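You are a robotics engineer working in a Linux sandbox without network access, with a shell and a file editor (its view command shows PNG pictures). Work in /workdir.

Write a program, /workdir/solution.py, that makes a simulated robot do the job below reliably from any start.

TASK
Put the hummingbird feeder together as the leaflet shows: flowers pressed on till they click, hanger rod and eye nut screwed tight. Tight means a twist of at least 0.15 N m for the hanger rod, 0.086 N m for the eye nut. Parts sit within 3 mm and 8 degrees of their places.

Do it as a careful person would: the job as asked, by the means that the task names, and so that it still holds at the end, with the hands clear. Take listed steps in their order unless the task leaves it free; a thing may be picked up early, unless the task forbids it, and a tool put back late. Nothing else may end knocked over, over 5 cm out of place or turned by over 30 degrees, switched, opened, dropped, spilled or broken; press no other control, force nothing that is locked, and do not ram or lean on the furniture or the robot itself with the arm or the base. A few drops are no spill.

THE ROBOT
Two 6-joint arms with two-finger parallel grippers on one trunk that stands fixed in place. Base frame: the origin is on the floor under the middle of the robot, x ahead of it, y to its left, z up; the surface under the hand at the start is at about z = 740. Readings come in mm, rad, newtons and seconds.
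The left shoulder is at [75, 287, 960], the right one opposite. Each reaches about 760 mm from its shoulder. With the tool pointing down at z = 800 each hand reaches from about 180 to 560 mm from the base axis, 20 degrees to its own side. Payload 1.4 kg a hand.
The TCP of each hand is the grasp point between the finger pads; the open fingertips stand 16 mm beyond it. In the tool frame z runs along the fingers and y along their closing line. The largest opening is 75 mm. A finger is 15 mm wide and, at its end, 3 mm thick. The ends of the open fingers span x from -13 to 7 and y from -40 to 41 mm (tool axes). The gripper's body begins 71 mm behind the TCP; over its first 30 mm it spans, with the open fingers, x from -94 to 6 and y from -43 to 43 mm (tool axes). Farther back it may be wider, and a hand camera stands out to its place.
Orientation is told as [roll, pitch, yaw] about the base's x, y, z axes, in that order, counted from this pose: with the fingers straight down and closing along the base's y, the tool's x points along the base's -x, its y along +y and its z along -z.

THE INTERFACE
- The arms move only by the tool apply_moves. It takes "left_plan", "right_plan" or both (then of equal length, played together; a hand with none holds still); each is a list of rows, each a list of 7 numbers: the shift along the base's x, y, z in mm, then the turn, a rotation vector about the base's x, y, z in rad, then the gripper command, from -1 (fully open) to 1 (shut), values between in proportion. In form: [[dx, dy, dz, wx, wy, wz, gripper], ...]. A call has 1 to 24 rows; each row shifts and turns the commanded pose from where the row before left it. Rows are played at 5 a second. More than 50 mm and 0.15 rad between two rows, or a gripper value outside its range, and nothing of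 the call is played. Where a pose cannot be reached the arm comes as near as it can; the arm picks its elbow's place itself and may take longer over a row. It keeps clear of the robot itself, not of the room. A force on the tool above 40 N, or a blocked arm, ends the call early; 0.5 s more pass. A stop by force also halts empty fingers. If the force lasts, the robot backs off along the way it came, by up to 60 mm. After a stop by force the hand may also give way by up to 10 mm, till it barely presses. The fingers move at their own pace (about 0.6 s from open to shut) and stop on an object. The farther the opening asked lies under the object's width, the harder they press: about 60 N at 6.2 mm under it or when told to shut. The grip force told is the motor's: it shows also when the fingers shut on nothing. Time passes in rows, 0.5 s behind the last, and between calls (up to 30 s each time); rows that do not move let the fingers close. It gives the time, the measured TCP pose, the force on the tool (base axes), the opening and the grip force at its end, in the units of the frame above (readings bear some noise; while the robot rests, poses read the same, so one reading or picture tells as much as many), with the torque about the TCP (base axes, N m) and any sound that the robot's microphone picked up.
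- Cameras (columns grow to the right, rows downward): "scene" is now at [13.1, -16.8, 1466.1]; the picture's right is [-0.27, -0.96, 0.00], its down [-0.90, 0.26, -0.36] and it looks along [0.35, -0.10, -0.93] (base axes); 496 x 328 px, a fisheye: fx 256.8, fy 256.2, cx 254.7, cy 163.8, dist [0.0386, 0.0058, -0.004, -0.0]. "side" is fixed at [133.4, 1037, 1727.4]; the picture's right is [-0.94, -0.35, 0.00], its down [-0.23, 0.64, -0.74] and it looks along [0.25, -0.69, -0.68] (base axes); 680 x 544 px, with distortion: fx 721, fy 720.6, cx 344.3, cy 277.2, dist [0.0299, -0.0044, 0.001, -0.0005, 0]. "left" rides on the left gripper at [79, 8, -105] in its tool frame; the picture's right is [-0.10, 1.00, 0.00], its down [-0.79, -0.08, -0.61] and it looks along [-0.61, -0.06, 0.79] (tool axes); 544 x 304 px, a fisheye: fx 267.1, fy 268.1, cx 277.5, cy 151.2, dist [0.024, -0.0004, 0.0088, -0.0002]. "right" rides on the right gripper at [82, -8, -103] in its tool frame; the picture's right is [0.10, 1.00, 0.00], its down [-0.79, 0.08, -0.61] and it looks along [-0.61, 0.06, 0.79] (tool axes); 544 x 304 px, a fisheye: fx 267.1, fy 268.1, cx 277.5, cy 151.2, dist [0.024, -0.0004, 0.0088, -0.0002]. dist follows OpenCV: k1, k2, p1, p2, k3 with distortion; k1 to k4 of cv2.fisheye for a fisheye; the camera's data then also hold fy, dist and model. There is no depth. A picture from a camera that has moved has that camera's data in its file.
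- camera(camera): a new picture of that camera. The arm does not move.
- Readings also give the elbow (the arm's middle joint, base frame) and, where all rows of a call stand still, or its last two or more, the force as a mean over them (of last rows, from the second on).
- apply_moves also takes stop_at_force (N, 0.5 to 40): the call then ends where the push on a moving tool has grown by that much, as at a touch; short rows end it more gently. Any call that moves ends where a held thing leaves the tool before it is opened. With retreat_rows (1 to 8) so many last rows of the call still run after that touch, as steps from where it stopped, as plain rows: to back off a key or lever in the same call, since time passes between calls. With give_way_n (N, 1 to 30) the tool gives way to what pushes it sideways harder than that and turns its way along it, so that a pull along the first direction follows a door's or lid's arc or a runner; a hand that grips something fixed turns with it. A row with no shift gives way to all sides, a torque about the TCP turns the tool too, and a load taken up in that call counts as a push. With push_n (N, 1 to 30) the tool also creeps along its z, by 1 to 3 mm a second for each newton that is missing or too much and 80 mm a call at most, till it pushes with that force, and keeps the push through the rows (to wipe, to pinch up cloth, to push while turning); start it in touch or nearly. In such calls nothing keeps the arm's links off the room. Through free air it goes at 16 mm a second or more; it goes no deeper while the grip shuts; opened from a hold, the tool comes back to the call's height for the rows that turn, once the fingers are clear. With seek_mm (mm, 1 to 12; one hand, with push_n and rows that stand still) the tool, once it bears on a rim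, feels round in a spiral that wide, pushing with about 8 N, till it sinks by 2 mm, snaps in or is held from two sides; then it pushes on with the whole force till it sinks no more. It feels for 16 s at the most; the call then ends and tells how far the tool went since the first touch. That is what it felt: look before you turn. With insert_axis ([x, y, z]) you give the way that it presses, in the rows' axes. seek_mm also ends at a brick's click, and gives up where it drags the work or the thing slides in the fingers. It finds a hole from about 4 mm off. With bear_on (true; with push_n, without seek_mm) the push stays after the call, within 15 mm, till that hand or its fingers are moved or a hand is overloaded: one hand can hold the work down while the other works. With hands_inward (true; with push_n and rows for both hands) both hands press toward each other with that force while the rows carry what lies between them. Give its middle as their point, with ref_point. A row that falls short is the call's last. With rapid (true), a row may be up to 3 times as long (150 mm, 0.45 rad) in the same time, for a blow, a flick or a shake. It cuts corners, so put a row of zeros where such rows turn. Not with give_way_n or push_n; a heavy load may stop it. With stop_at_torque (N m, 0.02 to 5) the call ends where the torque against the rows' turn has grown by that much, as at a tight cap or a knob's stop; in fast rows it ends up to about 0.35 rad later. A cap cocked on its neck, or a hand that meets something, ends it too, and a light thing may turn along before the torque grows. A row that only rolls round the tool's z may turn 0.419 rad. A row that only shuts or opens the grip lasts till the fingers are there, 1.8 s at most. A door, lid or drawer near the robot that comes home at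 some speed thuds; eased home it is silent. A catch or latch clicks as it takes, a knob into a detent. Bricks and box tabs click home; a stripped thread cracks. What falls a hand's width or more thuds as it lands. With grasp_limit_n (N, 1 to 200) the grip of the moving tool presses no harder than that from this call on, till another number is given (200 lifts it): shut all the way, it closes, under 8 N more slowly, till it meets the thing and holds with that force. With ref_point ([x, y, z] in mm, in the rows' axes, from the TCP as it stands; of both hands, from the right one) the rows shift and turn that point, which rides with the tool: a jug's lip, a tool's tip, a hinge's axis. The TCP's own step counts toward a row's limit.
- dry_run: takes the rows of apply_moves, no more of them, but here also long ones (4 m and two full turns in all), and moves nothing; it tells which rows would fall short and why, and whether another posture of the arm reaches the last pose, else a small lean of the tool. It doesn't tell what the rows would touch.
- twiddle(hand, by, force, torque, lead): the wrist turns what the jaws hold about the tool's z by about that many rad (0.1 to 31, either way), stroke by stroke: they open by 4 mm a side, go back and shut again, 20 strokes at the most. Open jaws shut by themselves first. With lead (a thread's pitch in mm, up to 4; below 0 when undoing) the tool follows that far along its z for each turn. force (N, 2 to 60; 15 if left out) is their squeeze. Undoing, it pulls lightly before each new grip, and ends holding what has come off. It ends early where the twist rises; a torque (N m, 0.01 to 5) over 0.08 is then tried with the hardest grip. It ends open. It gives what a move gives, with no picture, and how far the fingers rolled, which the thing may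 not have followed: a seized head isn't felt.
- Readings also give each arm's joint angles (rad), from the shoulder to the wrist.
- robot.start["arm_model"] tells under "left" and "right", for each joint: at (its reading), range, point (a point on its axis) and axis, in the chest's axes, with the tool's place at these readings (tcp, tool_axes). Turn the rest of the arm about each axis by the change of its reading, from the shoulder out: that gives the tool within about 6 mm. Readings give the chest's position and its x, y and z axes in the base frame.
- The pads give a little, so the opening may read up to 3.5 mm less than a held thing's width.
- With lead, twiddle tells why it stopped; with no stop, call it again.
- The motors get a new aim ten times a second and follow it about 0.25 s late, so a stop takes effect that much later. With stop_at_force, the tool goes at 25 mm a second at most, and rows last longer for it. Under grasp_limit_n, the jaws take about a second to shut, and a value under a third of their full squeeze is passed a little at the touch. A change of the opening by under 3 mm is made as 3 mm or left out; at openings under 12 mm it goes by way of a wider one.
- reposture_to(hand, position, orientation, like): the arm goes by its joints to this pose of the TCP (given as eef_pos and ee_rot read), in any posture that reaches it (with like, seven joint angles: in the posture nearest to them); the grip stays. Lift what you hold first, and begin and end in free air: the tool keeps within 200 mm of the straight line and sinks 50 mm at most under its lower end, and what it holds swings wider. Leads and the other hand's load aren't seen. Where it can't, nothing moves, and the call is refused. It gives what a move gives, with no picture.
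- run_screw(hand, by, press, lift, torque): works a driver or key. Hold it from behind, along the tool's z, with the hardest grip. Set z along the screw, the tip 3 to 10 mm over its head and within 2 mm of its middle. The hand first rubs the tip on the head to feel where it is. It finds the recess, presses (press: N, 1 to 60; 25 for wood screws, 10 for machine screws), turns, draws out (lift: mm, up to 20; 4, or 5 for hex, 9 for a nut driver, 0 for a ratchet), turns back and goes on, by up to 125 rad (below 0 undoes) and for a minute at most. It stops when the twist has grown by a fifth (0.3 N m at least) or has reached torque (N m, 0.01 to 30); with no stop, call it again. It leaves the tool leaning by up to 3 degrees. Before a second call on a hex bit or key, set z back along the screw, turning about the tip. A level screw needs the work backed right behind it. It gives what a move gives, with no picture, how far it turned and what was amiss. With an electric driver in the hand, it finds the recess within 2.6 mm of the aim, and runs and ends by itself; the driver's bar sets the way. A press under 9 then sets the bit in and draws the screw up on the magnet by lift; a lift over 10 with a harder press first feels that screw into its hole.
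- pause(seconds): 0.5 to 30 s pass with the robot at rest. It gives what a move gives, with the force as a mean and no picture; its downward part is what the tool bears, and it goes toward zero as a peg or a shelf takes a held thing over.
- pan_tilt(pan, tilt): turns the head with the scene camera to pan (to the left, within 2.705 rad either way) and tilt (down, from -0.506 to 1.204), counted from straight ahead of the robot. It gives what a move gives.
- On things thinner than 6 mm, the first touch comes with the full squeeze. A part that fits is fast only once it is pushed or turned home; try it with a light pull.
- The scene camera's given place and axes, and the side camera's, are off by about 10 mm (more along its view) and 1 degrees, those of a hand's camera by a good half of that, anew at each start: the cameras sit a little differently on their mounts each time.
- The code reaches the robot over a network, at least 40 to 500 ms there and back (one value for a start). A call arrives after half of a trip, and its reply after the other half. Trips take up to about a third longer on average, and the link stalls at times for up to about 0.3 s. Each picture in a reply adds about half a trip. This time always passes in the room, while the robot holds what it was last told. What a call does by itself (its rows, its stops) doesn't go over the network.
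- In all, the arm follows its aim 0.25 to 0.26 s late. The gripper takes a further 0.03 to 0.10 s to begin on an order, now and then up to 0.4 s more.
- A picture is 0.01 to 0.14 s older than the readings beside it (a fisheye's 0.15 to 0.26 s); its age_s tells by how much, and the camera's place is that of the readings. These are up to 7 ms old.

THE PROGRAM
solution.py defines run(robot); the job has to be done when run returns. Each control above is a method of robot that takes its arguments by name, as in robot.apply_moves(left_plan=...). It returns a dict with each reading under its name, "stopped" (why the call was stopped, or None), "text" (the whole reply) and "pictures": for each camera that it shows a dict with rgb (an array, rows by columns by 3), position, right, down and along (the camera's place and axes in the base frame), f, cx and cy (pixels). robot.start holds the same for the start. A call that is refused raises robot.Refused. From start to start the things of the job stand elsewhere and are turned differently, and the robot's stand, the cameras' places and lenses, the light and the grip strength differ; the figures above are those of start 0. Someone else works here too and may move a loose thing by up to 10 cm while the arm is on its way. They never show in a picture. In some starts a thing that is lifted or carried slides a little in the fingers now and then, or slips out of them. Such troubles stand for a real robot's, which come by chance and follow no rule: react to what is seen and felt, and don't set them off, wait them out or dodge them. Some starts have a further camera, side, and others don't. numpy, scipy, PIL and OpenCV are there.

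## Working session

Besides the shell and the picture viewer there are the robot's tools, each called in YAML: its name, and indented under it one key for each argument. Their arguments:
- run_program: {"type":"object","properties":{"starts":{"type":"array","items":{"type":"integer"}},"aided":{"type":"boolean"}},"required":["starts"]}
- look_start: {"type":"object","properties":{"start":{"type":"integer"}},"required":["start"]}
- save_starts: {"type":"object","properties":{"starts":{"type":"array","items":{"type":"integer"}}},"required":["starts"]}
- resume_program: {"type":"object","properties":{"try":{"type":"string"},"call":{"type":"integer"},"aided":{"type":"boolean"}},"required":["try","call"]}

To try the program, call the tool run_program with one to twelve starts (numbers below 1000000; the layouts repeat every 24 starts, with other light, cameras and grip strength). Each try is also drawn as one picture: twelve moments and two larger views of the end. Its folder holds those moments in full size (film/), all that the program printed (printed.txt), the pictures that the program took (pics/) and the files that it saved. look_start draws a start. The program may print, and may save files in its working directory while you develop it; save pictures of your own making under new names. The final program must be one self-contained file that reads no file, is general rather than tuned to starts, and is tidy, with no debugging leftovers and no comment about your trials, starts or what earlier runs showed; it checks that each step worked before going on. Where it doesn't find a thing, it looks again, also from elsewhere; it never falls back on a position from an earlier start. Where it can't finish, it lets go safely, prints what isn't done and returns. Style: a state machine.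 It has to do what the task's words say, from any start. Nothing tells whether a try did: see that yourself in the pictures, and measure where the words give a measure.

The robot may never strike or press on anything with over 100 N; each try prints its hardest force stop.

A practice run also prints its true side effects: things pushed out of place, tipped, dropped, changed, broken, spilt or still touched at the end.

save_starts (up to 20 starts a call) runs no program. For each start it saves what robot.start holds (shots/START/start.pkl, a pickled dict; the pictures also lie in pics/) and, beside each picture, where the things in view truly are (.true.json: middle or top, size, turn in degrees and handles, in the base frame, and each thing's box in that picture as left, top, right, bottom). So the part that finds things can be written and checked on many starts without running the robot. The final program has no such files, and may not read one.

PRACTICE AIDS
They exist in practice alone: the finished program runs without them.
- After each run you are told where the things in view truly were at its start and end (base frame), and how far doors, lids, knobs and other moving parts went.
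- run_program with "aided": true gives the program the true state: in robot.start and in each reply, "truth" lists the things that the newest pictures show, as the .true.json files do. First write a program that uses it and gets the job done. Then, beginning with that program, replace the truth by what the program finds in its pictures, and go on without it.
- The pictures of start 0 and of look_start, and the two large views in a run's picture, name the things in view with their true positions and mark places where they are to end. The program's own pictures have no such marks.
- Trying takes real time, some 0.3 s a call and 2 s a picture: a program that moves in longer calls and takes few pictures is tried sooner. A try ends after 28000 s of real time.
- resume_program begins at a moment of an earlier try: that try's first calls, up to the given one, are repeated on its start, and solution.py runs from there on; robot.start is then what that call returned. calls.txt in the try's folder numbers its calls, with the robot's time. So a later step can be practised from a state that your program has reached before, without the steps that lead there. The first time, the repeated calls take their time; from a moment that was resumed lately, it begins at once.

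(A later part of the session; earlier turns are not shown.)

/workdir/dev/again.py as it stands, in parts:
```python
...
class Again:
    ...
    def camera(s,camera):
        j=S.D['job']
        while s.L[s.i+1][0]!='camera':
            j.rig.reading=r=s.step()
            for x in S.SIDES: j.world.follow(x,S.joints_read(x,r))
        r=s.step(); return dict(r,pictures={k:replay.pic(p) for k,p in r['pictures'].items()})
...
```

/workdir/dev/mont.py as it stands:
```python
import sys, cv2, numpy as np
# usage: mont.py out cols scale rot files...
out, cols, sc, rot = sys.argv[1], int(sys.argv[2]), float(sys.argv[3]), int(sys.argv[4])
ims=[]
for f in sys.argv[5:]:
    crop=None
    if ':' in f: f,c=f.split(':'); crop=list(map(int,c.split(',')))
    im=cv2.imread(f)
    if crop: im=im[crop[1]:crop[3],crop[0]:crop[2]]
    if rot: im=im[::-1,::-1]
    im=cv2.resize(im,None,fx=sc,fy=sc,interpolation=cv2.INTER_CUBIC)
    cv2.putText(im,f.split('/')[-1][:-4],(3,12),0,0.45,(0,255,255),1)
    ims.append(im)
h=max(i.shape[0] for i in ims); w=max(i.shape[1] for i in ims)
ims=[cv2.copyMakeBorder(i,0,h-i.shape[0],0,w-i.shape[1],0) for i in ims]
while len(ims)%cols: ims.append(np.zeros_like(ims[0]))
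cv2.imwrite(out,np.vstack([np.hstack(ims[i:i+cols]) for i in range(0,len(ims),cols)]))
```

```bash
cd /workdir && cat src/p8_plan.py; cat dev/ucalls.py dev/upics.py
```

```text
# ---------------------------------------------------------------- choosing grasps and places

AROUND = np.arange(36) * PI / 18
TILTS = np.r_[np.arange(-20, 16) * 0.05, np.arange(32, 51) * 0.025]
SITE_RADIUS = 96.0
WOUND_BACK = 1.75
UPENDING_TILT = 0.9
FAR = 620


def stacked(R, t):
    T = np.zeros((len(R), 4, 4))
    T[:, :3, :3], T[:, :3, 3], T[:, 3, 3] = R, t, 1
    return T


def turns(about, angles):
    return np.array([about(angle) for angle in angles])


def strain(q):
    """How awkward joint angles are; infinite where they can't be had."""
    room = slack(q)
    cost = (0.25 * q[..., 5] ** 2 + 0.6 * (q[..., 4] - PI / 2) ** 2 + 6 * np.maximum(0.8 - q[..., 2], 0) ** 2
            + 30 * np.maximum(0.25 - room, 0) ** 2)
    return np.where(room > 0, cost, np.inf)


def cheapest(costs, further, limit=600):
    """The index with the least sum of its cost and its further cost, which is reckoned only as far as needed."""
    order = np.argsort(costs)[:min(limit, np.isfinite(costs).sum())]
    best, least = None, np.inf
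    for first in range(0, len(order), 40):
        batch = order[first:first + 40]
        if costs[batch[0]] >= least:
            break
        totals = costs[batch] + further(batch)
        if totals.min() < least:
            best, least = batch[totals.argmin()], totals.min()
    return best, least


def tightness(gaps):
    return np.where(gaps > 0, 2 * np.maximum(1 - gaps / ROOMY, 0) ** 2, np.inf)


def way_out(R):
    """The direction in which a tool of this orientation leaves a part on the table."""
    return unit(UP - R[..., 2])


def rest_up(kind, rest, R):
    """Which way is up, in the tool's frame, when a part that is held with the orientation R is put in this rest."""
    axis = R[..., 2]
    return unit(axis * axis[..., 2:] - UP) if kind.on_side(rest) else math.cos(kind.rests[rest][0]) * axis


def next_rest(body):
    """The rest on the way to standing upright: a part that is upside down is first laid on its side."""
    tilts = [tilt for tilt, _ in body.kind.rests]
    return len(tilts) - 1 if tilts[body.rest] > 3 else 0


def table_gaps(spheres, heights, least):
    """How far the hand stays over the table, given its spheres' heights; the fingertips need only the least gap."""
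    heights, fingertip = heights - spheres[:, 3], spheres[:, 2] > 0
    return np.where(heights[..., fingertip].min(-1) > least, heights[..., ~fingertip].min(-1), -1)


def nearer_side(body):
    return min(SIDES, key=lambda side: norm(body.T[:3, 3] - arm_base(side)))


def hand_gaps(kind, T, tools, spheres):
    """How far the hand's spheres stay off a part at pose T, for each of a stack of tool poses."""
    local = inv(T) @ tools
    centres = spheres[:, :3] @ local[:, :3, :3].transpose(0, 2, 1) + local[:, None, :3, 3]
    return (kind.distance(centres) - spheres[:, 3]).min(1)


def backed_off(kind, T, tools, spheres):
    """A stack of tool poses, each drawn back till the open hand is clear of the part."""
    R = tools[:, :3, :3]
    tools = stacked(R, tools[:, :3, 3] + 40 * way_out(R))
    for _ in range(5):
        tools[:, :3, 3] += 10 * way_out(R) * (hand_gaps(kind, T, tools, spheres) < 16)[:, None]
    return tools


def pushing_gaps(side, joints, push, opening):
    """How far the hand is told to stay off the robot's stand while it pushes down, for a stack of joint angles."""
    spheres = hand_spheres(side, opening)
    tools = [forward(side, q + effort(side, q, -push * UP))[0] for q in joints]
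    return np.array([(STAND.distance(act(T, spheres[:, :3])) - spheres[:, 3]).min() for T in tools]) - 6


class Grasp:
    """A tool orientation at one of a part's holds, which follows the part as more is learnt of its pose.

    The risk is that share of the cost which is not owed to the tool's tilt.
    """

    def __init__(self, side, kind, hold, R, T, opening, cost=0.0, risk=0.0):
        self.side, self.kind, self.hold, self.R, self.opening = side, kind, hold, R, opening
        self.cost, self.risk = cost, risk
        self.heading = self.heading_at(T)

    def heading_at(self, T):
        if self.hold.closing is not None:
            return azimuth(T[:3, :3] @ self.hold.closing)
        return azimuth(T[:3, 2]) if abs(T[2, 2]) < 0.5 else 0.0

    def tool(self, T):
        R = rot_z(self.heading_at(T) - self.heading) @ self.R
        return pose(R, act(T, self.hold.point) - R @ self.hold.in_tool)

    def hover(self, T, tool=None):
        tool = self.tool(T) if tool is None else tool
        return backed_off(self.kind, T, tool[None], hand_spheres(self.side, self.opening))[0]


class Planner:
    """Chooses grasps and places that the arms can reach with room to spare."""

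    def __init__(self, world, room):
        self.world, self.room = world, room
        self.site = None
        self.failed, self.shunned = [], []

    def aversion(self, points):
        """A cost for being near the places from which a look, or at which a setting down, has failed."""
        return sum(2 * np.exp(-((points - place) ** 2).sum(-1) / 70 ** 2) for place in self.shunned)

    def joints(self, side, tools):
        return self.world.chains[side].joints(tools, exact=False)

    def grasp(self, body, sides, rest=None, like=None):
        """The best grasp of a part, or None: for fitting it, or else for setting it down in the given rest."""
        use = FITTING if rest is None else SHIFTING if rest == body.rest else TURNING
        grasps = [self.grasp_at(body, side, hold, use, rest, like) for side in sides for hold in HOLDS[body.kind]
                  if hold.grade >= use and norm(body.T[:3, 3] - arm_base(side)) < 800 + body.kind.radius]
        return min(filter(None, grasps), key=lambda grasp: grasp.cost, default=None)

    def grasp_at(self, body, side, hold, use, rest, like):
        kind, T = body.kind, body.T
        askew = np.unique(np.linspace(-1, 1, 5) * hold.slant * (use == SHIFTING))
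        if hold.closing is None and abs(T[2, 2]) > 0.5:
            closings, slants, rolls = azimuth(T[:3, 3] - arm_base(side)) + AROUND, np.zeros(1), askew
        else:
            way = np.cross(T[:3, 2], UP) if hold.closing is None else T[:3, :3] @ hold.closing
            if abs(way[2]) > 0.3:
                return None
            closings, slants, rolls = azimuth(way) + np.array([0, PI]), askew, np.zeros(1)
        tilts = np.zeros(1) if use == FITTING else TILTS
        grid = np.stack(np.meshgrid(closings, slants, tilts, rolls, indexing="ij"), -1).reshape(-1, 4)
        R = (turns(rot_z, np.add.outer(closings, slants).ravel() - PI / 2)[:, None, None]
             @ turns(rot_y, -tilts)[:, None] @ turns(rot_z, rolls) @ DOWN).reshape(-1, 3, 3)
        tools = stacked(R, act(T, hold.point) - R @ hold.in_tool)
        above = stacked(R, tools[:, :3, 3] + 45 * way_out(R))
        costs = (np.maximum(strain(self.joints(side, tools)), strain(self.joints(side, above)))
                 + 4 * abs(grid[:, 1]) + 3 * grid[:, 2] ** 2 + 12 * abs(grid[:, 3])
                 + (1.0, 0.4, 0)[hold.grade] + 0.4 * hold.low * (use == SHIFTING))
        if like is not None:
            costs += np.minimum(1.5, 3 * np.linalg.norm(R - like.R, axis=(1, 2))) + (hold is not like.hold)
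        for failed in self.failed:
            if failed.hold is hold and failed.side == side:
                costs += 1.5 * np.exp(-((R - failed.R) ** 2).sum((1, 2)) / 0.2)
        snug = hold.width + 3 + 16 * askew.max()
        opening = snug + 11
        spheres, tight = hand_spheres(side, opening), hand_spheres(side, snug)
        least = 0 if hold.low else 2

        def further(batch):
            own = np.minimum(hand_gaps(kind, T, tools[batch], spheres), hand_gaps(kind, T, tools[batch], tight))
            reached = slack(self.joints(side, backed_off(kind, T, tools[batch], spheres))) > 0
            gaps = [table_gaps(spheres, R[batch, 2] @ spheres[:, :3].T + tools[batch, 2, 3:] - TABLE_Z, least)]
            if rest not in (None, body.rest):
                local = inv(T) @ tools[batch]
                held = local[:, :3, :3].transpose(0, 2, 1)
                up = rest_up(kind, rest, held)
                origin = -np.einsum("nij,nj->ni", held, local[:, :3, 3])
                heights = up @ spheres[:, :3].T - (up * origin).sum(1)[:, None]
                heights += kind.radius if kind.on_side(rest) else kind.rests[rest][1]
                gaps.append(table_gaps(spheres, heights, least))
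            gaps += [self.room.clearance(side, poses, opening, ignore=[body])
                     for poses in (tools[batch], (tools[batch] + above[batch]) / 2, above[batch])]
            return np.where((own > 0.4) & reached, tightness(np.min(gaps, 0)), np.inf)

        best, cost = cheapest(costs, further)
        if best is None:
            return None
        return Grasp(side, kind, hold, R[best], T, opening, cost, cost - 3 * grid[best, 2] ** 2)

    def tow(self, body):
        """How the shut fingertips best come down on a far part, and the shifts by which they draw it in; or None.

        They bear on its top or reach into the nut's eye, and go sideways first where something lies in the way.
        A standing flower would tip over unless it is drawn straight in by its far rim.
        """
        kind, T, side = body.kind, body.T, nearer_side(body)
        middle = act(T, EYE[0].T[:3, 3] if kind is NUT else kind.middle)
        out = (middle - arm_base(side)) * [1, 1, 0]
        if norm(out) < FAR or (abs(T[2, 2]) < 0.5) != (kind is NUT) or kind in (DISH, RING, ROD):
            return None
        out, slender = unit(out), kind is FLOWER and body.rest == 0
        tip = middle + (2 * UP if kind is NUT else (kind.height / 2 + 7) * UP + (12 if slender else 3) * out)
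        hold, spheres = Hold(SHIFTING, act(inv(T), tip), FINGERTIP, 0), hand_spheres(side, 0)
        tilts = TILTS[TILTS > (1.02 if slender else 0.6)]
        R = (turns(rot_z, azimuth(out) + np.linspace(-0.3, 0.3, 5))[:, None, None] @ turns(rot_y, -tilts)[:, None]
             @ turns(rot_z, np.linspace(-1.2, 1.2, 9)) @ DOWN).reshape(-1, 3, 3)
        starts = tip - R @ hold.in_tool
        low = table_gaps(spheres, R[:, 2] @ spheres[:, :3].T + starts[:, 2:] - 4 - TABLE_Z, -5)
        ways = [(45, 0)] if slender else itertools.product((80, 40), sorted(range(-160, 161, 40), key=abs))
        for inward, aside in ways:
            corner = aside * np.cross(UP, out)
            draws = [corner, corner - inward * out]
            path = np.vstack([np.linspace(0, corner, abs(aside) // 20 + 1), np.linspace(*draws, 5)[1:]])
            gaps = self.room.gap(act(T, kind.cloud()) + path[:, None], 0, [body])
            if gaps.min() < min(4, gaps[0] - 4):
                continue
            poses = [stacked(R, starts + by) for by in (45 * way_out(R), *path)]
            costs = np.max([strain(self.joints(side, tools)) for tools in poses], 0) + 3 * R[:, 2, 2] + tightness(low)
            best, _ = cheapest(costs, lambda batch: tightness(np.min(
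                [self.room.clearance(side, tools[batch], 0, ignore=[body]) for tools in poses], 0)))
            if best is not None:
                return Grasp(side, kind, hold, R[best], T, 0), draws
        return None

    def viewpoint(self, side, body):
        """A pose of the tool from which the hand's camera has a near and steep view of a part."""
        R = (turns(rot_z, AROUND)[:, None, None] @ turns(rot_y, -0.1 * np.arange(10))[:, None]
             @ turns(rot_z, np.linspace(-1.6, 1.6, 5)) @ DOWN).reshape(-1, 3, 3)
        ahead = np.array([-25, 0, 115])
        tools = stacked(R, act(body.T, body.kind.middle) - R @ ahead)
        flatness = 1 + (R @ unit(ahead - nominal_mount(side)[:3, 3]))[:, 2]
        cameras = (tools @ nominal_mount(side))[:, :3, 3]
        best, _ = cheapest(strain(self.joints(side, tools)) + 4 * flatness + self.aversion(cameras),
                           lambda batch: tightness(self.room.clearance(side, tools[batch], FULL_OPENING) - 10))
        return None if best is None else tools[best]

    def fitting_turn(self, step, side, held, places, opening, ignore, headings=AROUND):
        """The best orientation of the tool for holding a part upright at all these places, or None."""
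        R = turns(rot_z, headings) @ turn_onto(DOWN @ held[:3, 2], UP) @ DOWN
        tools = [stacked(R, place - R @ held[:3, 3]) for place in places]
        joints = [self.joints(side, poses) for poses in tools]
        costs = np.max([strain(q) for q in joints], 0)
        if step.thread:
            costs = np.where(np.isfinite(costs), abs(SIDES[side] * joints[0][:, 5] - WOUND_BACK), np.inf)

        def further(batch):
            gaps = [self.room.clearance(side, poses[batch], opening, ignore=ignore) for poses in tools]
            return tightness(np.min([*gaps, pushing_gaps(side, joints[-1][batch], step.pushes[-1], opening)], 0))

        best, _ = cheapest(costs, further)
        return None if best is None else R[best]

    def choose_site(self, dish):
        """Where to build: within reach of both hands, with as little as possible to clear away."""
        spots = np.vstack([dish.T[:2, 3], np.mgrid[290:470:10, -200:201:10].reshape(2, -1).T])
        left, right = (np.linalg.norm(spots - arm_base(side)[:2], axis=1) for side in SIDES)
        costs = (np.maximum(left - 395, 0) / 10 + np.maximum(right - 450, 0) / 20 + (left + right) / 400
                 + np.maximum(110 - self.room.inside_table(spots), 0) / 5 + np.maximum(300 - spots[:, 0], 0) / 20
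                 + 0.8 * (np.arange(len(spots)) > 0))
        ground = np.c_[spots, np.full(len(spots), TABLE_Z)]
        costs += np.maximum(60 - self.room.furniture_gap(ground) + SITE_RADIUS / 2, 0) / 10 + 2 * self.aversion(ground)
        for body in self.world.known():
            if body is not dish:
                spare = self.spare(body, spots)
                costs += (spare < 8) * (1 + body.kind.radius / 200) + 0.2 * np.clip(1 - spare / 30, 0, 1)
        self.site = spots[costs.argmin()]

    @staticmethod
    def spare(body, site):
        """By how much a loose part stays clear of the room that building takes."""
        needed = DISH.radius + 4 if body.kind is RING else SITE_RADIUS + (6 if body.kind is COVER else 20)
        return np.linalg.norm(site - act(body.T, body.kind.middle)[:2], axis=-1) - body.kind.radius - needed

    def resting(self, body, up):
        """The tool's pose, but for its heading, when the held part rests on the table with its middle over the origin.

        Where the hand would meet the table first, the part comes down leaning.
        """
        spheres, cloud = hand_spheres(body.hand, FULL_OPENING / 2), act(body.T, body.kind.cloud())
        for steeper in np.arange(0, 1, 0.03):
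            R = turn_onto(DOWN @ up + steeper * UP, UP) @ DOWN
            middle = R @ act(body.T, body.kind.middle)
            tool = pose(R, [-middle[0], -middle[1], TABLE_Z - (cloud @ R[2]).min()])
            if table_gaps(spheres, act(tool, spheres[:, :3])[:, 2] - TABLE_Z, -99) > 0:
                break
        return tool

    def berth(self, body, up, rest, opening, taker, spot=None):
        """A spot and a heading at which to set the held part down, handy for the arm that takes it next."""
        side, kind = body.hand, body.kind
        spots = np.mgrid[210:620:20, -700:701:20].reshape(2, -1).T if spot is None else np.array([spot])
        ground = np.c_[spots, np.full(len(spots), TABLE_Z + 10)]
        costs = np.linalg.norm(spots - self.world.pose(body)[:2, 3], axis=1) / 400 + self.aversion(ground)
        if spot is None:
            extent = kind.radius if rest == 0 else kind.span
            gaps = [self.room.furniture_gap(ground) - 20, self.room.inside_table(spots) - 20,
                    np.linalg.norm(spots - self.site, axis=1) - SITE_RADIUS - 25]
            gaps += [np.linalg.norm(spots - act(other.T, other.kind.middle)[:2], axis=1) - other.kind.span
                     for other in self.world.bodies if other.T is not None and not other.hand]
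            gaps = np.min(gaps, 0) - extent
            reach = np.linalg.norm(spots - arm_base(taker)[:2], axis=1)
            costs += np.where(gaps > 10, 2 * np.maximum(1 - gaps / 70, 0) ** 2, np.inf)
            costs += np.maximum(abs(reach - (480 if rest else 380)) - (110 if rest else 60), 0) / 20
        resting = self.resting(body, up)
        headings = turns(rot_z, AROUND)
        R = np.tile(headings @ resting[:3, :3], (len(spots), 1, 1))
        tools = stacked(R, (np.pad(spots, ((0, 0), (0, 1)))[:, None] + headings @ resting[:3, 3]).reshape(-1, 3))
        above = stacked(R, tools[:, :3, 3] + 50 * way_out(R))
        costs = np.repeat(costs, len(AROUND))
        costs += np.maximum(strain(self.joints(side, tools)), strain(self.joints(side, above)))
        lying = kind.on_side(rest)
        footward = turns(rot_z, AROUND + azimuth(-resting[:3, :3] @ body.T[:3, 2]))
        next_grasps = stacked(np.tile(footward @ rot_y(-UPENDING_TILT) @ DOWN, (len(spots), 1, 1)),
                              np.repeat(ground, len(AROUND), 0))
        if lying:
            costs += 2 * strain(self.joints(taker, next_grasps))

        def further(batch):
            gaps = [self.room.clearance(side, tools[batch], opening, body),
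                    self.room.clearance(side, above[batch], opening)]
            if lying:
                gaps.append(self.room.clearance(taker, next_grasps[batch], opening) - 20)
            return tightness(np.min(gaps, 0))

        best, _ = cheapest(costs, further, 4000)
        if best is None:
            raise Trouble(f"no place to set the {kind.name} down")
        return spots[best // len(AROUND)], R[best]
# untraced runs: compact call list with durations; ucalls.py run first last
import sys
C=[l.split() for l in open(f'/workdir/runs/{sys.argv[1]}/calls.txt')]
print(' '.join((f'[{c[0]}]' if c[3]=='camera' else f'{c[3][0]}{float(c[1])-float(p[1]):.1f}') for p,c in zip(C,C[1:]) if int(sys.argv[2])<=int(c[0])<=int(sys.argv[3])))
# untraced runs: upics.py cols scale run:call,call ... (nearest camera call at or before) -> /tmp/m.png
import sys,os,subprocess
fs=[]
for a in sys.argv[3:]:
    run,ns=a.split(':'); d='/workdir/runs/'+run
    C=[int(l.split()[0]) for l in open(d+'/calls.txt') if l.split()[3]=='camera']
    P=sorted((p for p in os.listdir(d+'/pics') if p.endswith('png') and not p.startswith('000')),key=lambda p:int(p.split('_')[0]))
    for n in ns.split(','): fs.append(d+'/pics/'+[p for c,p in zip(C,P) if c<=int(n)][-1])
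subprocess.run(['python','/workdir/dev/mont.py','/tmp/m.png',sys.argv[1],sys.argv[2],'0']+fs)
```

```bash
cd /workdir && for r in 439 441 443 447; do echo "== $r"; cat runs/047_start$r/printed.txt | tail -20; ls runs/047_start$r; grep -n -i "stop\|force" runs/047_start$r/calls.txt | head -10; done
```

```text
== 439
Trouble: stopped in row 7 (left hand): the force on the tool passed its limit at 40 N (the readings are from after the stop); the commanded pose is now the measured one.
The feeder is put together.
calls.txt
film
film.png
pics
printed.txt
solution.py
== 441
Trouble: stopped in row 1 (left hand): the force on the tool passed its limit at 40 N (the readings are from after the stop); the commanded pose is now the measured one.
Trouble: no hand can get at the eye nut.
The feeder is put together.
calls.txt
film
film.png
pics
printed.txt
solution.py
== 443
Trouble: stopped in row 11 (right hand): the held thing left the tool; the commanded pose is now the measured one.
The feeder is put together.
calls.txt
film
film.png
pics
printed.txt
solution.py
== 447
Trouble: stopped in row 10 (left hand): the held thing left the tool; the commanded pose is now the measured one.
The feeder is put together.
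calls.txt
film
film.png
pics
printed.txt
solution.py
```

```bash
cd /workdir && python dev/ucalls.py 047_start439 455 520; sed -n 480,495p runs/047_start439/calls.txt; wc -l runs/047_start439/calls.txt runs/047_start441/calls.txt; python dev/upics.py 3 1 047_start439:465,472,480,487,492,500
```

```text
a4.6 [456] a1.8 a1.8 a3.3 a3.2 a3.3 a3.2 a1.9 a1.8 a4.7 a4.6 [467] a1.7 a1.9 a3.2 a3.3 a3.2 a2.1 a2.0 a2.1 a2.0 a2.1 a2.0 a2.1 a1.9 a1.8 a1.9 r1.0 a4.9 a4.9 [486] a2.1 a2.1 r1.1 a1.8 a1.8 a3.1 [493] a2.4 [495] a2.2 a2.4 [498] a2.6 [500] a2.7 [502] a1.8 a1.8 a3.2 a2.1 a2.0 a2.1 a2.0 a1.9 a1.8 a4.1 [513] a4.3 a3.9 [516] a2.3 a2.1 [519] a2.9
480 1047.5 s apply_moves
481 1049.3 s apply_moves
482 1051.2 s apply_moves
483 1052.2 s reposture_to
484 1057.1 s apply_moves
485 1062.0 s apply_moves
486 1062.3 s camera
487 1064.4 s apply_moves
488 1066.5 s apply_moves
489 1067.6 s reposture_to
490 1069.4 s apply_moves
491 1071.2 s apply_moves
492 1074.3 s apply_moves
493 1074.6 s camera
494 1077.0 s apply_moves
495 1077.3 s camera
  782 runs/047_start439/calls.txt
  851 runs/047_start441/calls.txt
 1633 total
```

View /tmp/m.png

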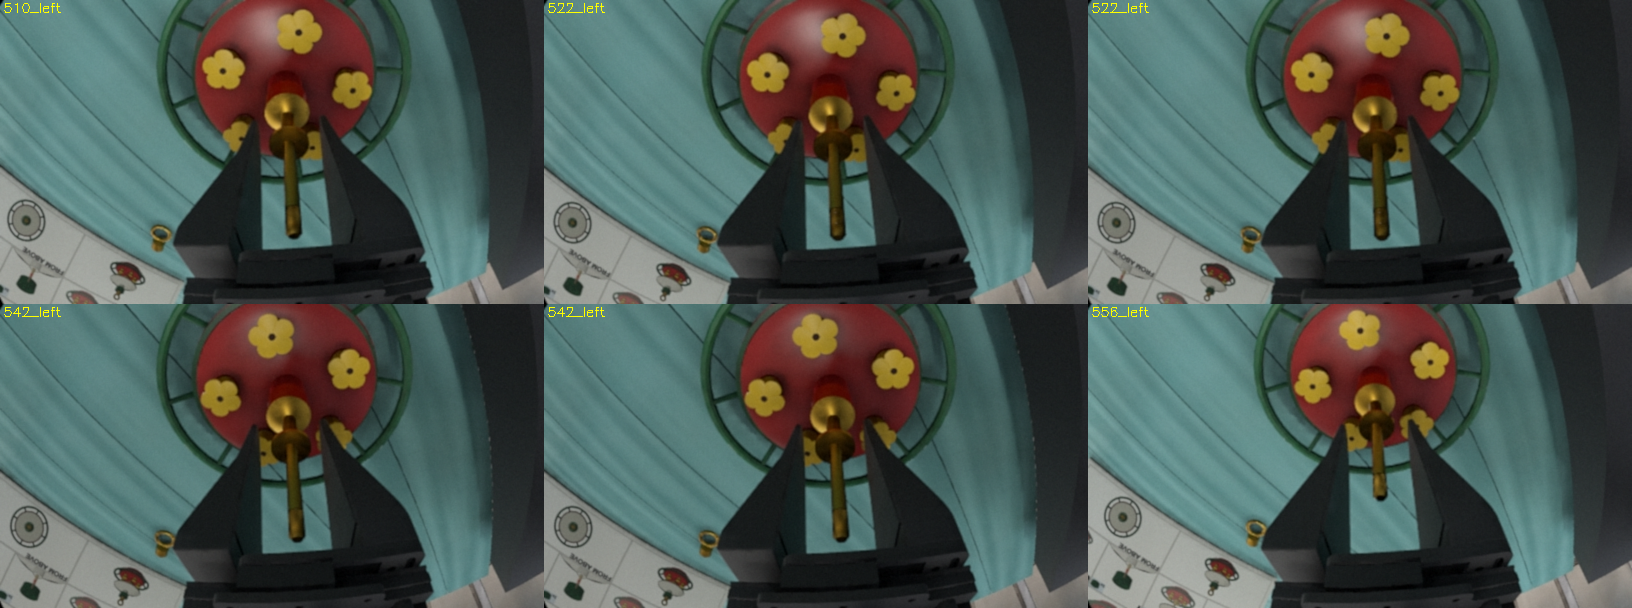

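```bash
cd /workdir && cat dev/peek.py; python dev/ucalls.py 047_start441 560 851
```

```text
def run(robot):
    s=robot.start
    print({k:v for k,v in s.items() if k.endswith(('eef_pos','_force','joint angles','moment')) or k=='stopped'})
    seen={}
    for c in ('scene','left','right'):
        for t in robot.camera(camera=c).get('truth',[]):
            if isinstance(t,dict): seen[(t.get('name'),str(t.get('middle')))]=1
    print([k for k in seen if any(w in str(k[0]) for w in('dish','cover','ring','rod','nut','block'))])
[560] a3.8 a3.4 [563] a1.8 a2.1 [566] a1.5 a1.2 a1.2 a1.4 a1.3 a1.2 a1.3 a1.2 a2.4 a1.7 a3.4 a1.7 a2.6 [580] r1.8 a3.7 a3.6 a3.5 a3.4 [586] a1.7 a2.1 [589] a3.2 [591] a3.2 a3.2 a2.1 a1.8 a4.8 a4.9 a4.8 a2.7 a1.8 r0.9 a4.5 [603] a4.8 [605] a1.9 a1.8 [608] a1.8 [610] a2.8 [612] a1.4 a1.3 a1.2 a1.2 a2.7 a1.2 r0.9 a2.4 a1.9 a2.8 [623] a2.0 a3.8 [626] a3.8 [628] a1.9 a1.8 [631] a1.7 [633] a2.0 [635] a2.8 [637] a1.4 a1.2 a1.2 a1.3 a2.2 a1.3 a1.2 a2.6 a2.1 a2.4 [648] a4.9 [650] a2.0 a1.2 a2.0 a1.5 a2.4 [656] a4.3 a3.6 [659] a1.8 a1.8 [662] a2.3 [664] a1.3 a2.7 a1.8 a2.4 [669] a4.3 a4.1 a4.0 [673] a2.0 a2.1 a1.6 a2.4 [678] r1.2 a4.9 [681] a1.7 a2.1 [684] a2.4 [686] a1.4 a1.8 a2.5 [690] a4.8 a4.5 [693] a1.9 a2.2 [696] a1.4 a1.3 a1.2 a1.3 a1.2 a1.2 a1.3 a2.4 a2.1 a2.8 a2.8 a2.9 a2.8 a1.7 a1.8 r0.8 a4.3 a4.2 [715] a1.4 a1.8 a2.9 a2.8 a2.9 a2.8 a1.7 a1.8 a4.3 a4.2 [726] a1.4 a1.8 a2.9 a2.8 a2.9 a2.8 a1.6 a1.7 r0.8 a4.3 a4.2 [738] a1.8 a2.9 a2.9 a2.9 a2.8 a1.7 a1.6 a4.2 a4.3 [748] a2.1 a2.8 a2.9 a2.8 a2.8 a1.7 a1.8 r0.9 a4.2 a4.3 [759] a2.2 a2.8 a2.9 a2.8 a2.9 a1.6 a1.6 a4.3 a4.2 [769] a1.4 a1.2 a1.3 a1.6 a2.8 a2.9 a2.8 a2.9 a1.6 a1.9 r0.8 a4.2 a4.3 [783] a1.5 a1.8 a2.8 a2.9 a2.8 a2.9 a1.6 a1.7 a4.2 a4.3 [794] a1.4 a1.8 a2.9 a2.8 a2.9 a2.8 a1.6 a1.7 r0.8 a4.3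 a4.2 [806] a1.4 a1.8 a2.9 a2.8 a2.9 a2.8 a1.7 a1.6 a4.2 a4.3 [817] a2.1 a2.8 a2.9 a2.8 a2.8 a1.7 a1.6 r0.8 a4.3 a4.2 [828] a1.4 a1.8 a2.9 a2.8 a2.9 a2.8 a1.6 a1.7 a4.2 a4.3 [839] a1.4 a1.7 a2.8 a1.9 a1.8 a1.7 a1.6 a2.6 [848] r1.0 a3.7 a3.4
```

View /workdir/runs/047_start441/film.png

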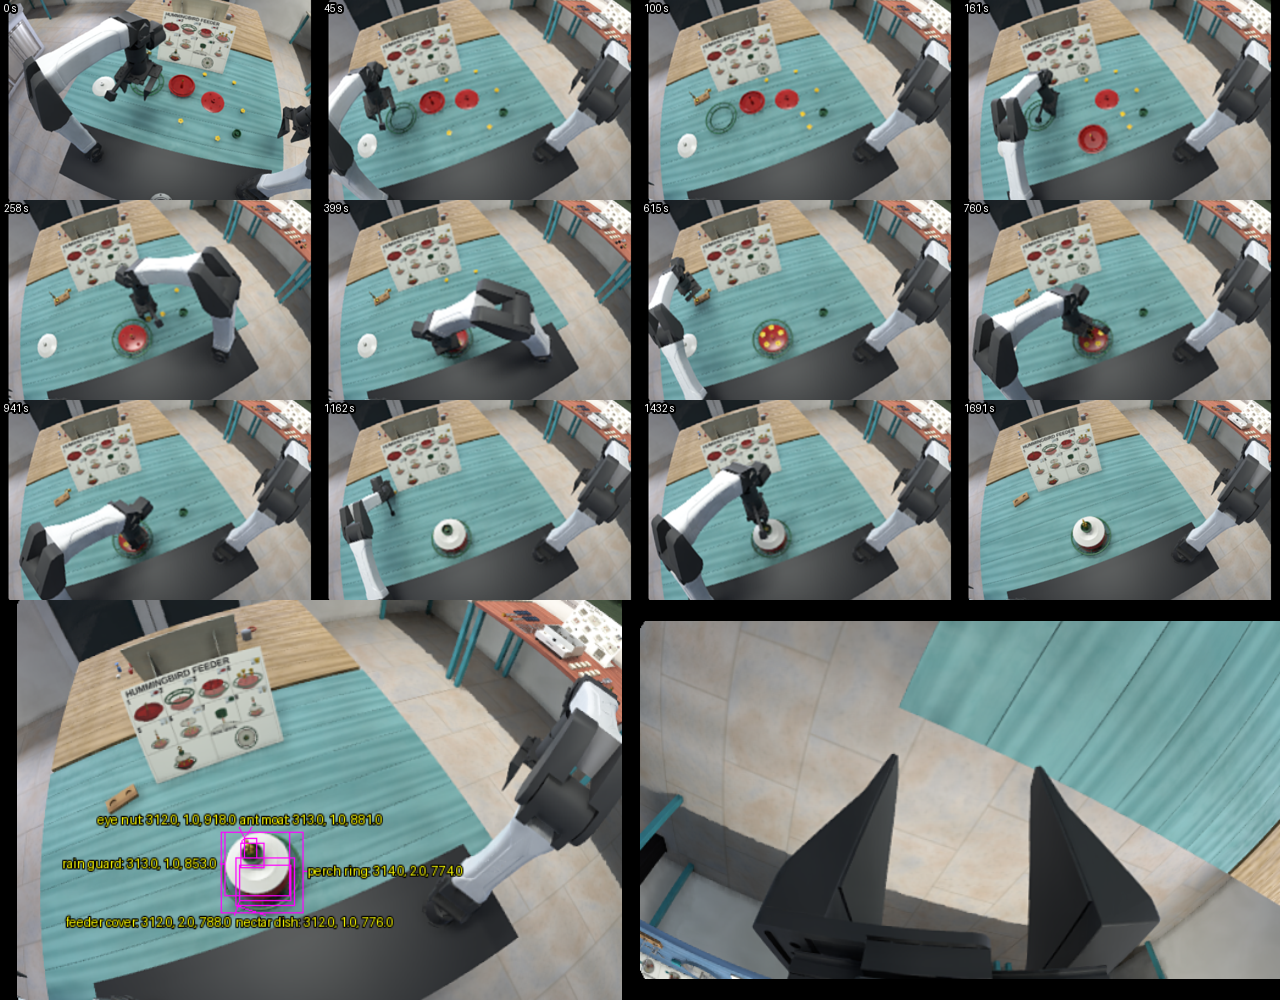

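```bash
cd /workdir && cat > dev/peek.py <<'EOF'
def run(robot):
    s=robot.start
    print({k:v for k,v in s.items() if k.endswith(('eef_pos','_force','joint angles','moment','width')) or k=='stopped'})
    seen={}
    for c in ('scene','left','right'):
        for t in robot.camera(camera=c).get('truth',[]):
            if isinstance(t,dict): seen[(t.get('name'),str(t.get('middle')))]=1
    print([k for k in seen if any(w in str(k[0]) for w in('dish','cover','ring','rod','nut','block'))])
EOF
cp dev/peek.py solution.py; python dev/upics.py 3 1 047_start441:591,605,612,623,628,637
```

```text
(no output)
```

View /tmp/m.png

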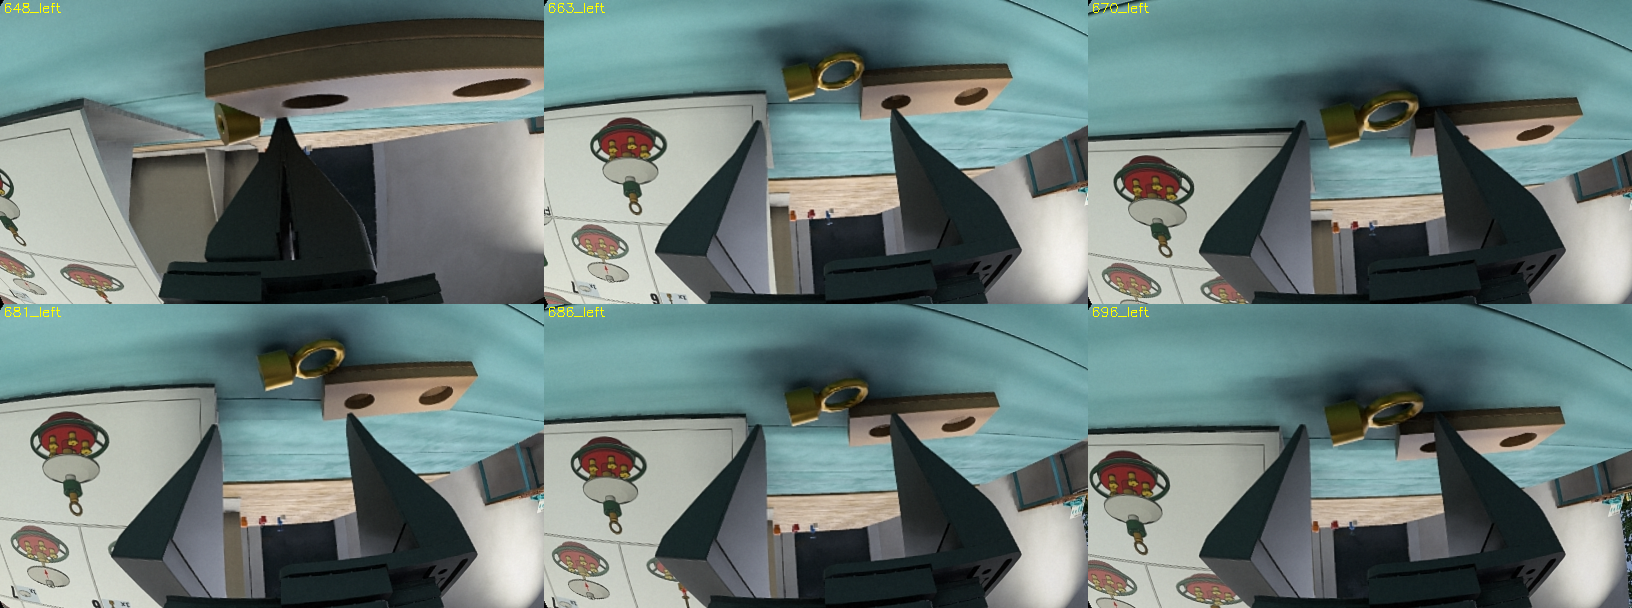

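resume_program:
  try: "047_start439"
  call: 488
  aided: true

```text
start 439: the program ran to its end; ended at 1068 s after 3 calls; force stops 1, the hardest at 40 N; side effects: feeder rod is still touched; picture: runs/049_start439/film.png
truly, at the start (base frame, mm): nectar dish middle [420.0, 45.0, 776.0], turned 111.0 degrees; perch ring middle [494.0, 277.0, 750.0], turned -80.0 degrees; feeder cover middle [512.0, -139.0, 752.0], turned -172.0 degrees; rain guard middle [554.0, 508.0, 757.0], turned 102.0 degrees; ant moat middle [344.0, -436.0, 752.0], turned -93.0 degrees; feeding flower middle [529.0, -270.0, 749.0], turned 133.0 degrees; feeding flower middle [271.0, -185.0, 749.0], turned -98.0 degrees; feeding flower middle [563.0, 18.0, 749.0], turned -139.0 degrees; feeding flower middle [346.0, -271.0, 749.0], turned -122.0 degrees; feeding flower middle [505.0, -331.0, 749.0], turned 145.0 degrees; hanger rod middle [702.0, 373.0, 797.0], turned -108.0 degrees; eye nut middle [584.0, 102.0, 748.0], turned -61.0 degrees
truly, at the end (base frame, mm): nectar dish middle [300.0, 0.0, 777.0], turned 43.0 degrees; perch ring middle [301.0, 0.0, 774.0], turned -165.0 degrees; feeder cover middle [299.0, 0.0, 788.0], turned 122.0 degrees; rain guard middle [554.0, 508.0, 757.0], turned 102.0 degrees; ant moat middle [344.0, -436.0, 752.0], turned -93.0 degrees; feeding flower middle [255.0, 3.0, 794.0], turned 114.0 degrees; feeding flower middle [333.0, -29.0, 794.0], turned -79.0 degrees; feeding flower middle [337.0, 23.0, 794.0], turned -162.0 degrees; feeding flower middle [289.0, 42.0, 794.0], turned -112.0 degrees; feeding flower middle [283.0, -41.0, 794.0], turned 125.0 degrees; hanger rod middle [300.0, 0.0, 853.0], turned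 -107.0 degrees; eye nut middle [584.0, 102.0, 748.0], turned -61.0 degrees
{'stopped': 'stopped in row 7 (left hand): the force on the tool passed its limit at 40 N (the readings are from after the stop); the commanded pose is now the measured one', 'left_eef_pos': [304.2, 8.9, 840.2], 'left_force': [-0.3, 1.4, 3.8], 'left_moment': [-0.11, -0.32, 0.06], 'left_gripper_width': 17.5, 'left_gripper_force': 51.7, 'left_joint angles': [0.756, 0.557, 0.0, 1.681, 0.983, 1.564, 1.728], 'right_eef_pos': [160.2, -527.8, 1002.4], 'right_force': [0.4, -1.0, 0.8], 'right_moment': [0.01, 0.04, 0.0], 'right_gripper_width': 39.7, 'right_gripper_force': 0.1, 'right_joint angles': [-1.152, 0.077, 0.0, 1.656, 1.403, 1.58, 0.003]}
[('nectar dish', 'None'), ('perch ring', 'None'), ('feeder cover', 'None'), ('hanger rod', 'None'), ('eye nut', 'None')]
```

resume_program:
  try: "047_start441"
  call: 617
  aided: true

```text
start 441: the program ran to its end; ended at 1199 s after 3 calls; force stops 0; side effects: feeder block is still touched; picture: runs/050_start441/film.png
truly, at the start (base frame, mm): nectar dish middle [539.0, 43.0, 776.0], turned -92.0 degrees; perch ring middle [518.0, 237.0, 750.0], turned -89.0 degrees; feeder cover middle [495.0, -143.0, 752.0], turned -99.0 degrees; rain guard middle [431.0, 480.0, 757.0], turned -36.0 degrees; ant moat middle [338.0, -287.0, 752.0], turned -31.0 degrees; feeding flower middle [292.0, -187.0, 749.0], turned 75.0 degrees; feeding flower middle [336.0, 6.0, 749.0], turned -144.0 degrees; feeding flower middle [660.0, -73.0, 749.0], turned -110.0 degrees; feeding flower middle [655.0, -259.0, 749.0], turned -50.0 degrees; feeding flower middle [477.0, -315.0, 749.0], turned 160.0 degrees; hanger rod middle [698.0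, 384.0, 797.0], turned -79.0 degrees; eye nut middle [750.0, 310.0, 748.0], turned 155.0 degrees
truly, at the end (base frame, mm): nectar dish middle [300.0, 1.0, 776.0], turned -163.0 degrees; perch ring middle [301.0, 3.0, 774.0], turned -163.0 degrees; feeder cover middle [299.0, 2.0, 788.0], turned -119.0 degrees; rain guard middle [300.0, 2.0, 853.0], turned -163.0 degrees; ant moat middle [299.0, 1.0, 881.0], turned 15.0 degrees; feeding flower middle [343.0, 7.0, 794.0], turned -32.0 degrees; feeding flower middle [307.0, 45.0, 794.0], turned 157.0 degrees; feeding flower middle [267.0, -28.0, 794.0], turned -173.0 degrees; feeding flower middle [318.0, -38.0, 794.0], turned -33.0 degrees; feeding flower middle [261.0, 23.0, 794.0], turned -160.0 degrees; hanger rod middle [300.0, 1.0, 852.0], turned -81.0 degrees; eye nut middle [681.0, 272.0, 748.0], turned -172.0 degrees; drilled block middle [697.0, 355.0, 746.0], turned -76.0 degrees; feeder leaflet middle [803.0, 25.0, 873.0], turned -90.0 degrees
{'stopped': None, 'left_eef_pos': [680.1, 271.4, 763.4], 'left_force': [-5.3, 0.5, 4.8], 'left_moment': [0.1, 0.07, 0.07], 'left_gripper_width': 65.8, 'left_gripper_force': 0.0, 'left_joint angles': [0.063, 1.3, 0.0, 0.684, 0.574, 1.719, 0.335], 'right_eef_pos': [159.7, -529.4, 1001.6], 'right_force': [1.2, -3.5, 1.0], 'right_moment': [-0.06, 0.03, 0.04], 'right_gripper_width': 59.6, 'right_gripper_force': 0.1, 'right_joint angles': [-1.155, 0.08, 0.0, 1.655, 1.401, 1.574, -0.019]}
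[('nectar dish', 'None'), ('perch ring', 'None'), ('feeder cover', 'None'), ('hanger rod', 'None'), ('eye nut', 'None'), ('drilled block', 'None')]
```

resume_program:
  try: "047_start437"
  call: 95
  aided: true

```text
start 437: the program ran to its end; ended at 166 s after 3 calls; force stops 0; side effects: feeder cover is still touched; picture: runs/051_start437/film.png
truly, at the start (base frame, mm): nectar dish middle [488.0, 7.0, 776.0], turned -91.0 degrees; perch ring middle [494.0, 206.0, 750.0], turned -87.0 degrees; feeder cover middle [532.0, -207.0, 752.0], turned -99.0 degrees; rain guard middle [382.0, 409.0, 757.0], turned -5.0 degrees; ant moat middle [625.0, -353.0, 752.0], turned 156.0 degrees; feeding flower middle [341.0, -101.0, 749.0], turned -24.0 degrees; feeding flower middle [369.0, -7.0, 749.0], turned 157.0 degrees; feeding flower middle [329.0, -238.0, 749.0], turned -25.0 degrees; feeding flower middle [335.0, -422.0, 749.0], turned -44.0 degrees; feeding flower middle [459.0, -483.0, 749.0], turned 155.0 degrees; hanger rod middle [699.0, 340.0, 797.0], turned -119.0 degrees; eye nut middle [694.0, 420.0, 748.0], turned 83.0 degrees
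truly, at the end (base frame, mm): nectar dish middle [256.0, 113.0, 776.0], turned -92.0 degrees; perch ring middle [255.0, 113.0, 774.0], turned -99.0 degrees; feeder cover middle [285.0, 109.0, 832.0], turned 41.0 degrees; rain guard middle [382.0, 409.0, 757.0], turned -5.0 degrees; ant moat middle [625.0, -353.0, 752.0], turned 156.0 degrees; feeding flower middle [341.0, -101.0, 749.0], turned -24.0 degrees; feeding flower middle [369.0, -7.0, 749.0], turned 157.0 degrees; feeding flower middle [329.0, -238.0, 749.0], turned -25.0 degrees; feeding flower middle [335.0, -422.0, 749.0], turned -44.0 degrees; feeding flower middle [459.0, -483.0, 749.0], turned 155.0 degrees; hanger rod middle [699.0, 340.0, 797.0], turned -119.0 degrees; eye nut middle [694.0, 420.0, 748.0], turned 83.0 degrees
{'stopped': None, 'left_eef_pos': [158.9, 527.9, 1001.6], 'left_force': [1.0, -1.7, -2.3], 'left_moment': [0.06, 0.02, 0.04], 'left_gripper_width': 21.0, 'left_gripper_force': 0.1, 'left_joint angles': [-1.154, 0.075, 0.0, 1.662, 1.401, 1.581, -0.005], 'right_eef_pos': [283.5, 109.9, 849.3], 'right_force': [3.5, 5.4, -1.7], 'right_moment': [0.05, -0.08, 0.0], 'right_gripper_width': 22.8, 'right_gripper_force': 34.7, 'right_joint angles': [1.117, 1.059, 0.0, 0.747, 1.342, 1.531, -0.677]}
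[('nectar dish', 'None'), ('perch ring', 'None'), ('feeder cover', 'None'), ('hanger rod', 'None'), ('eye nut', 'None')]
```

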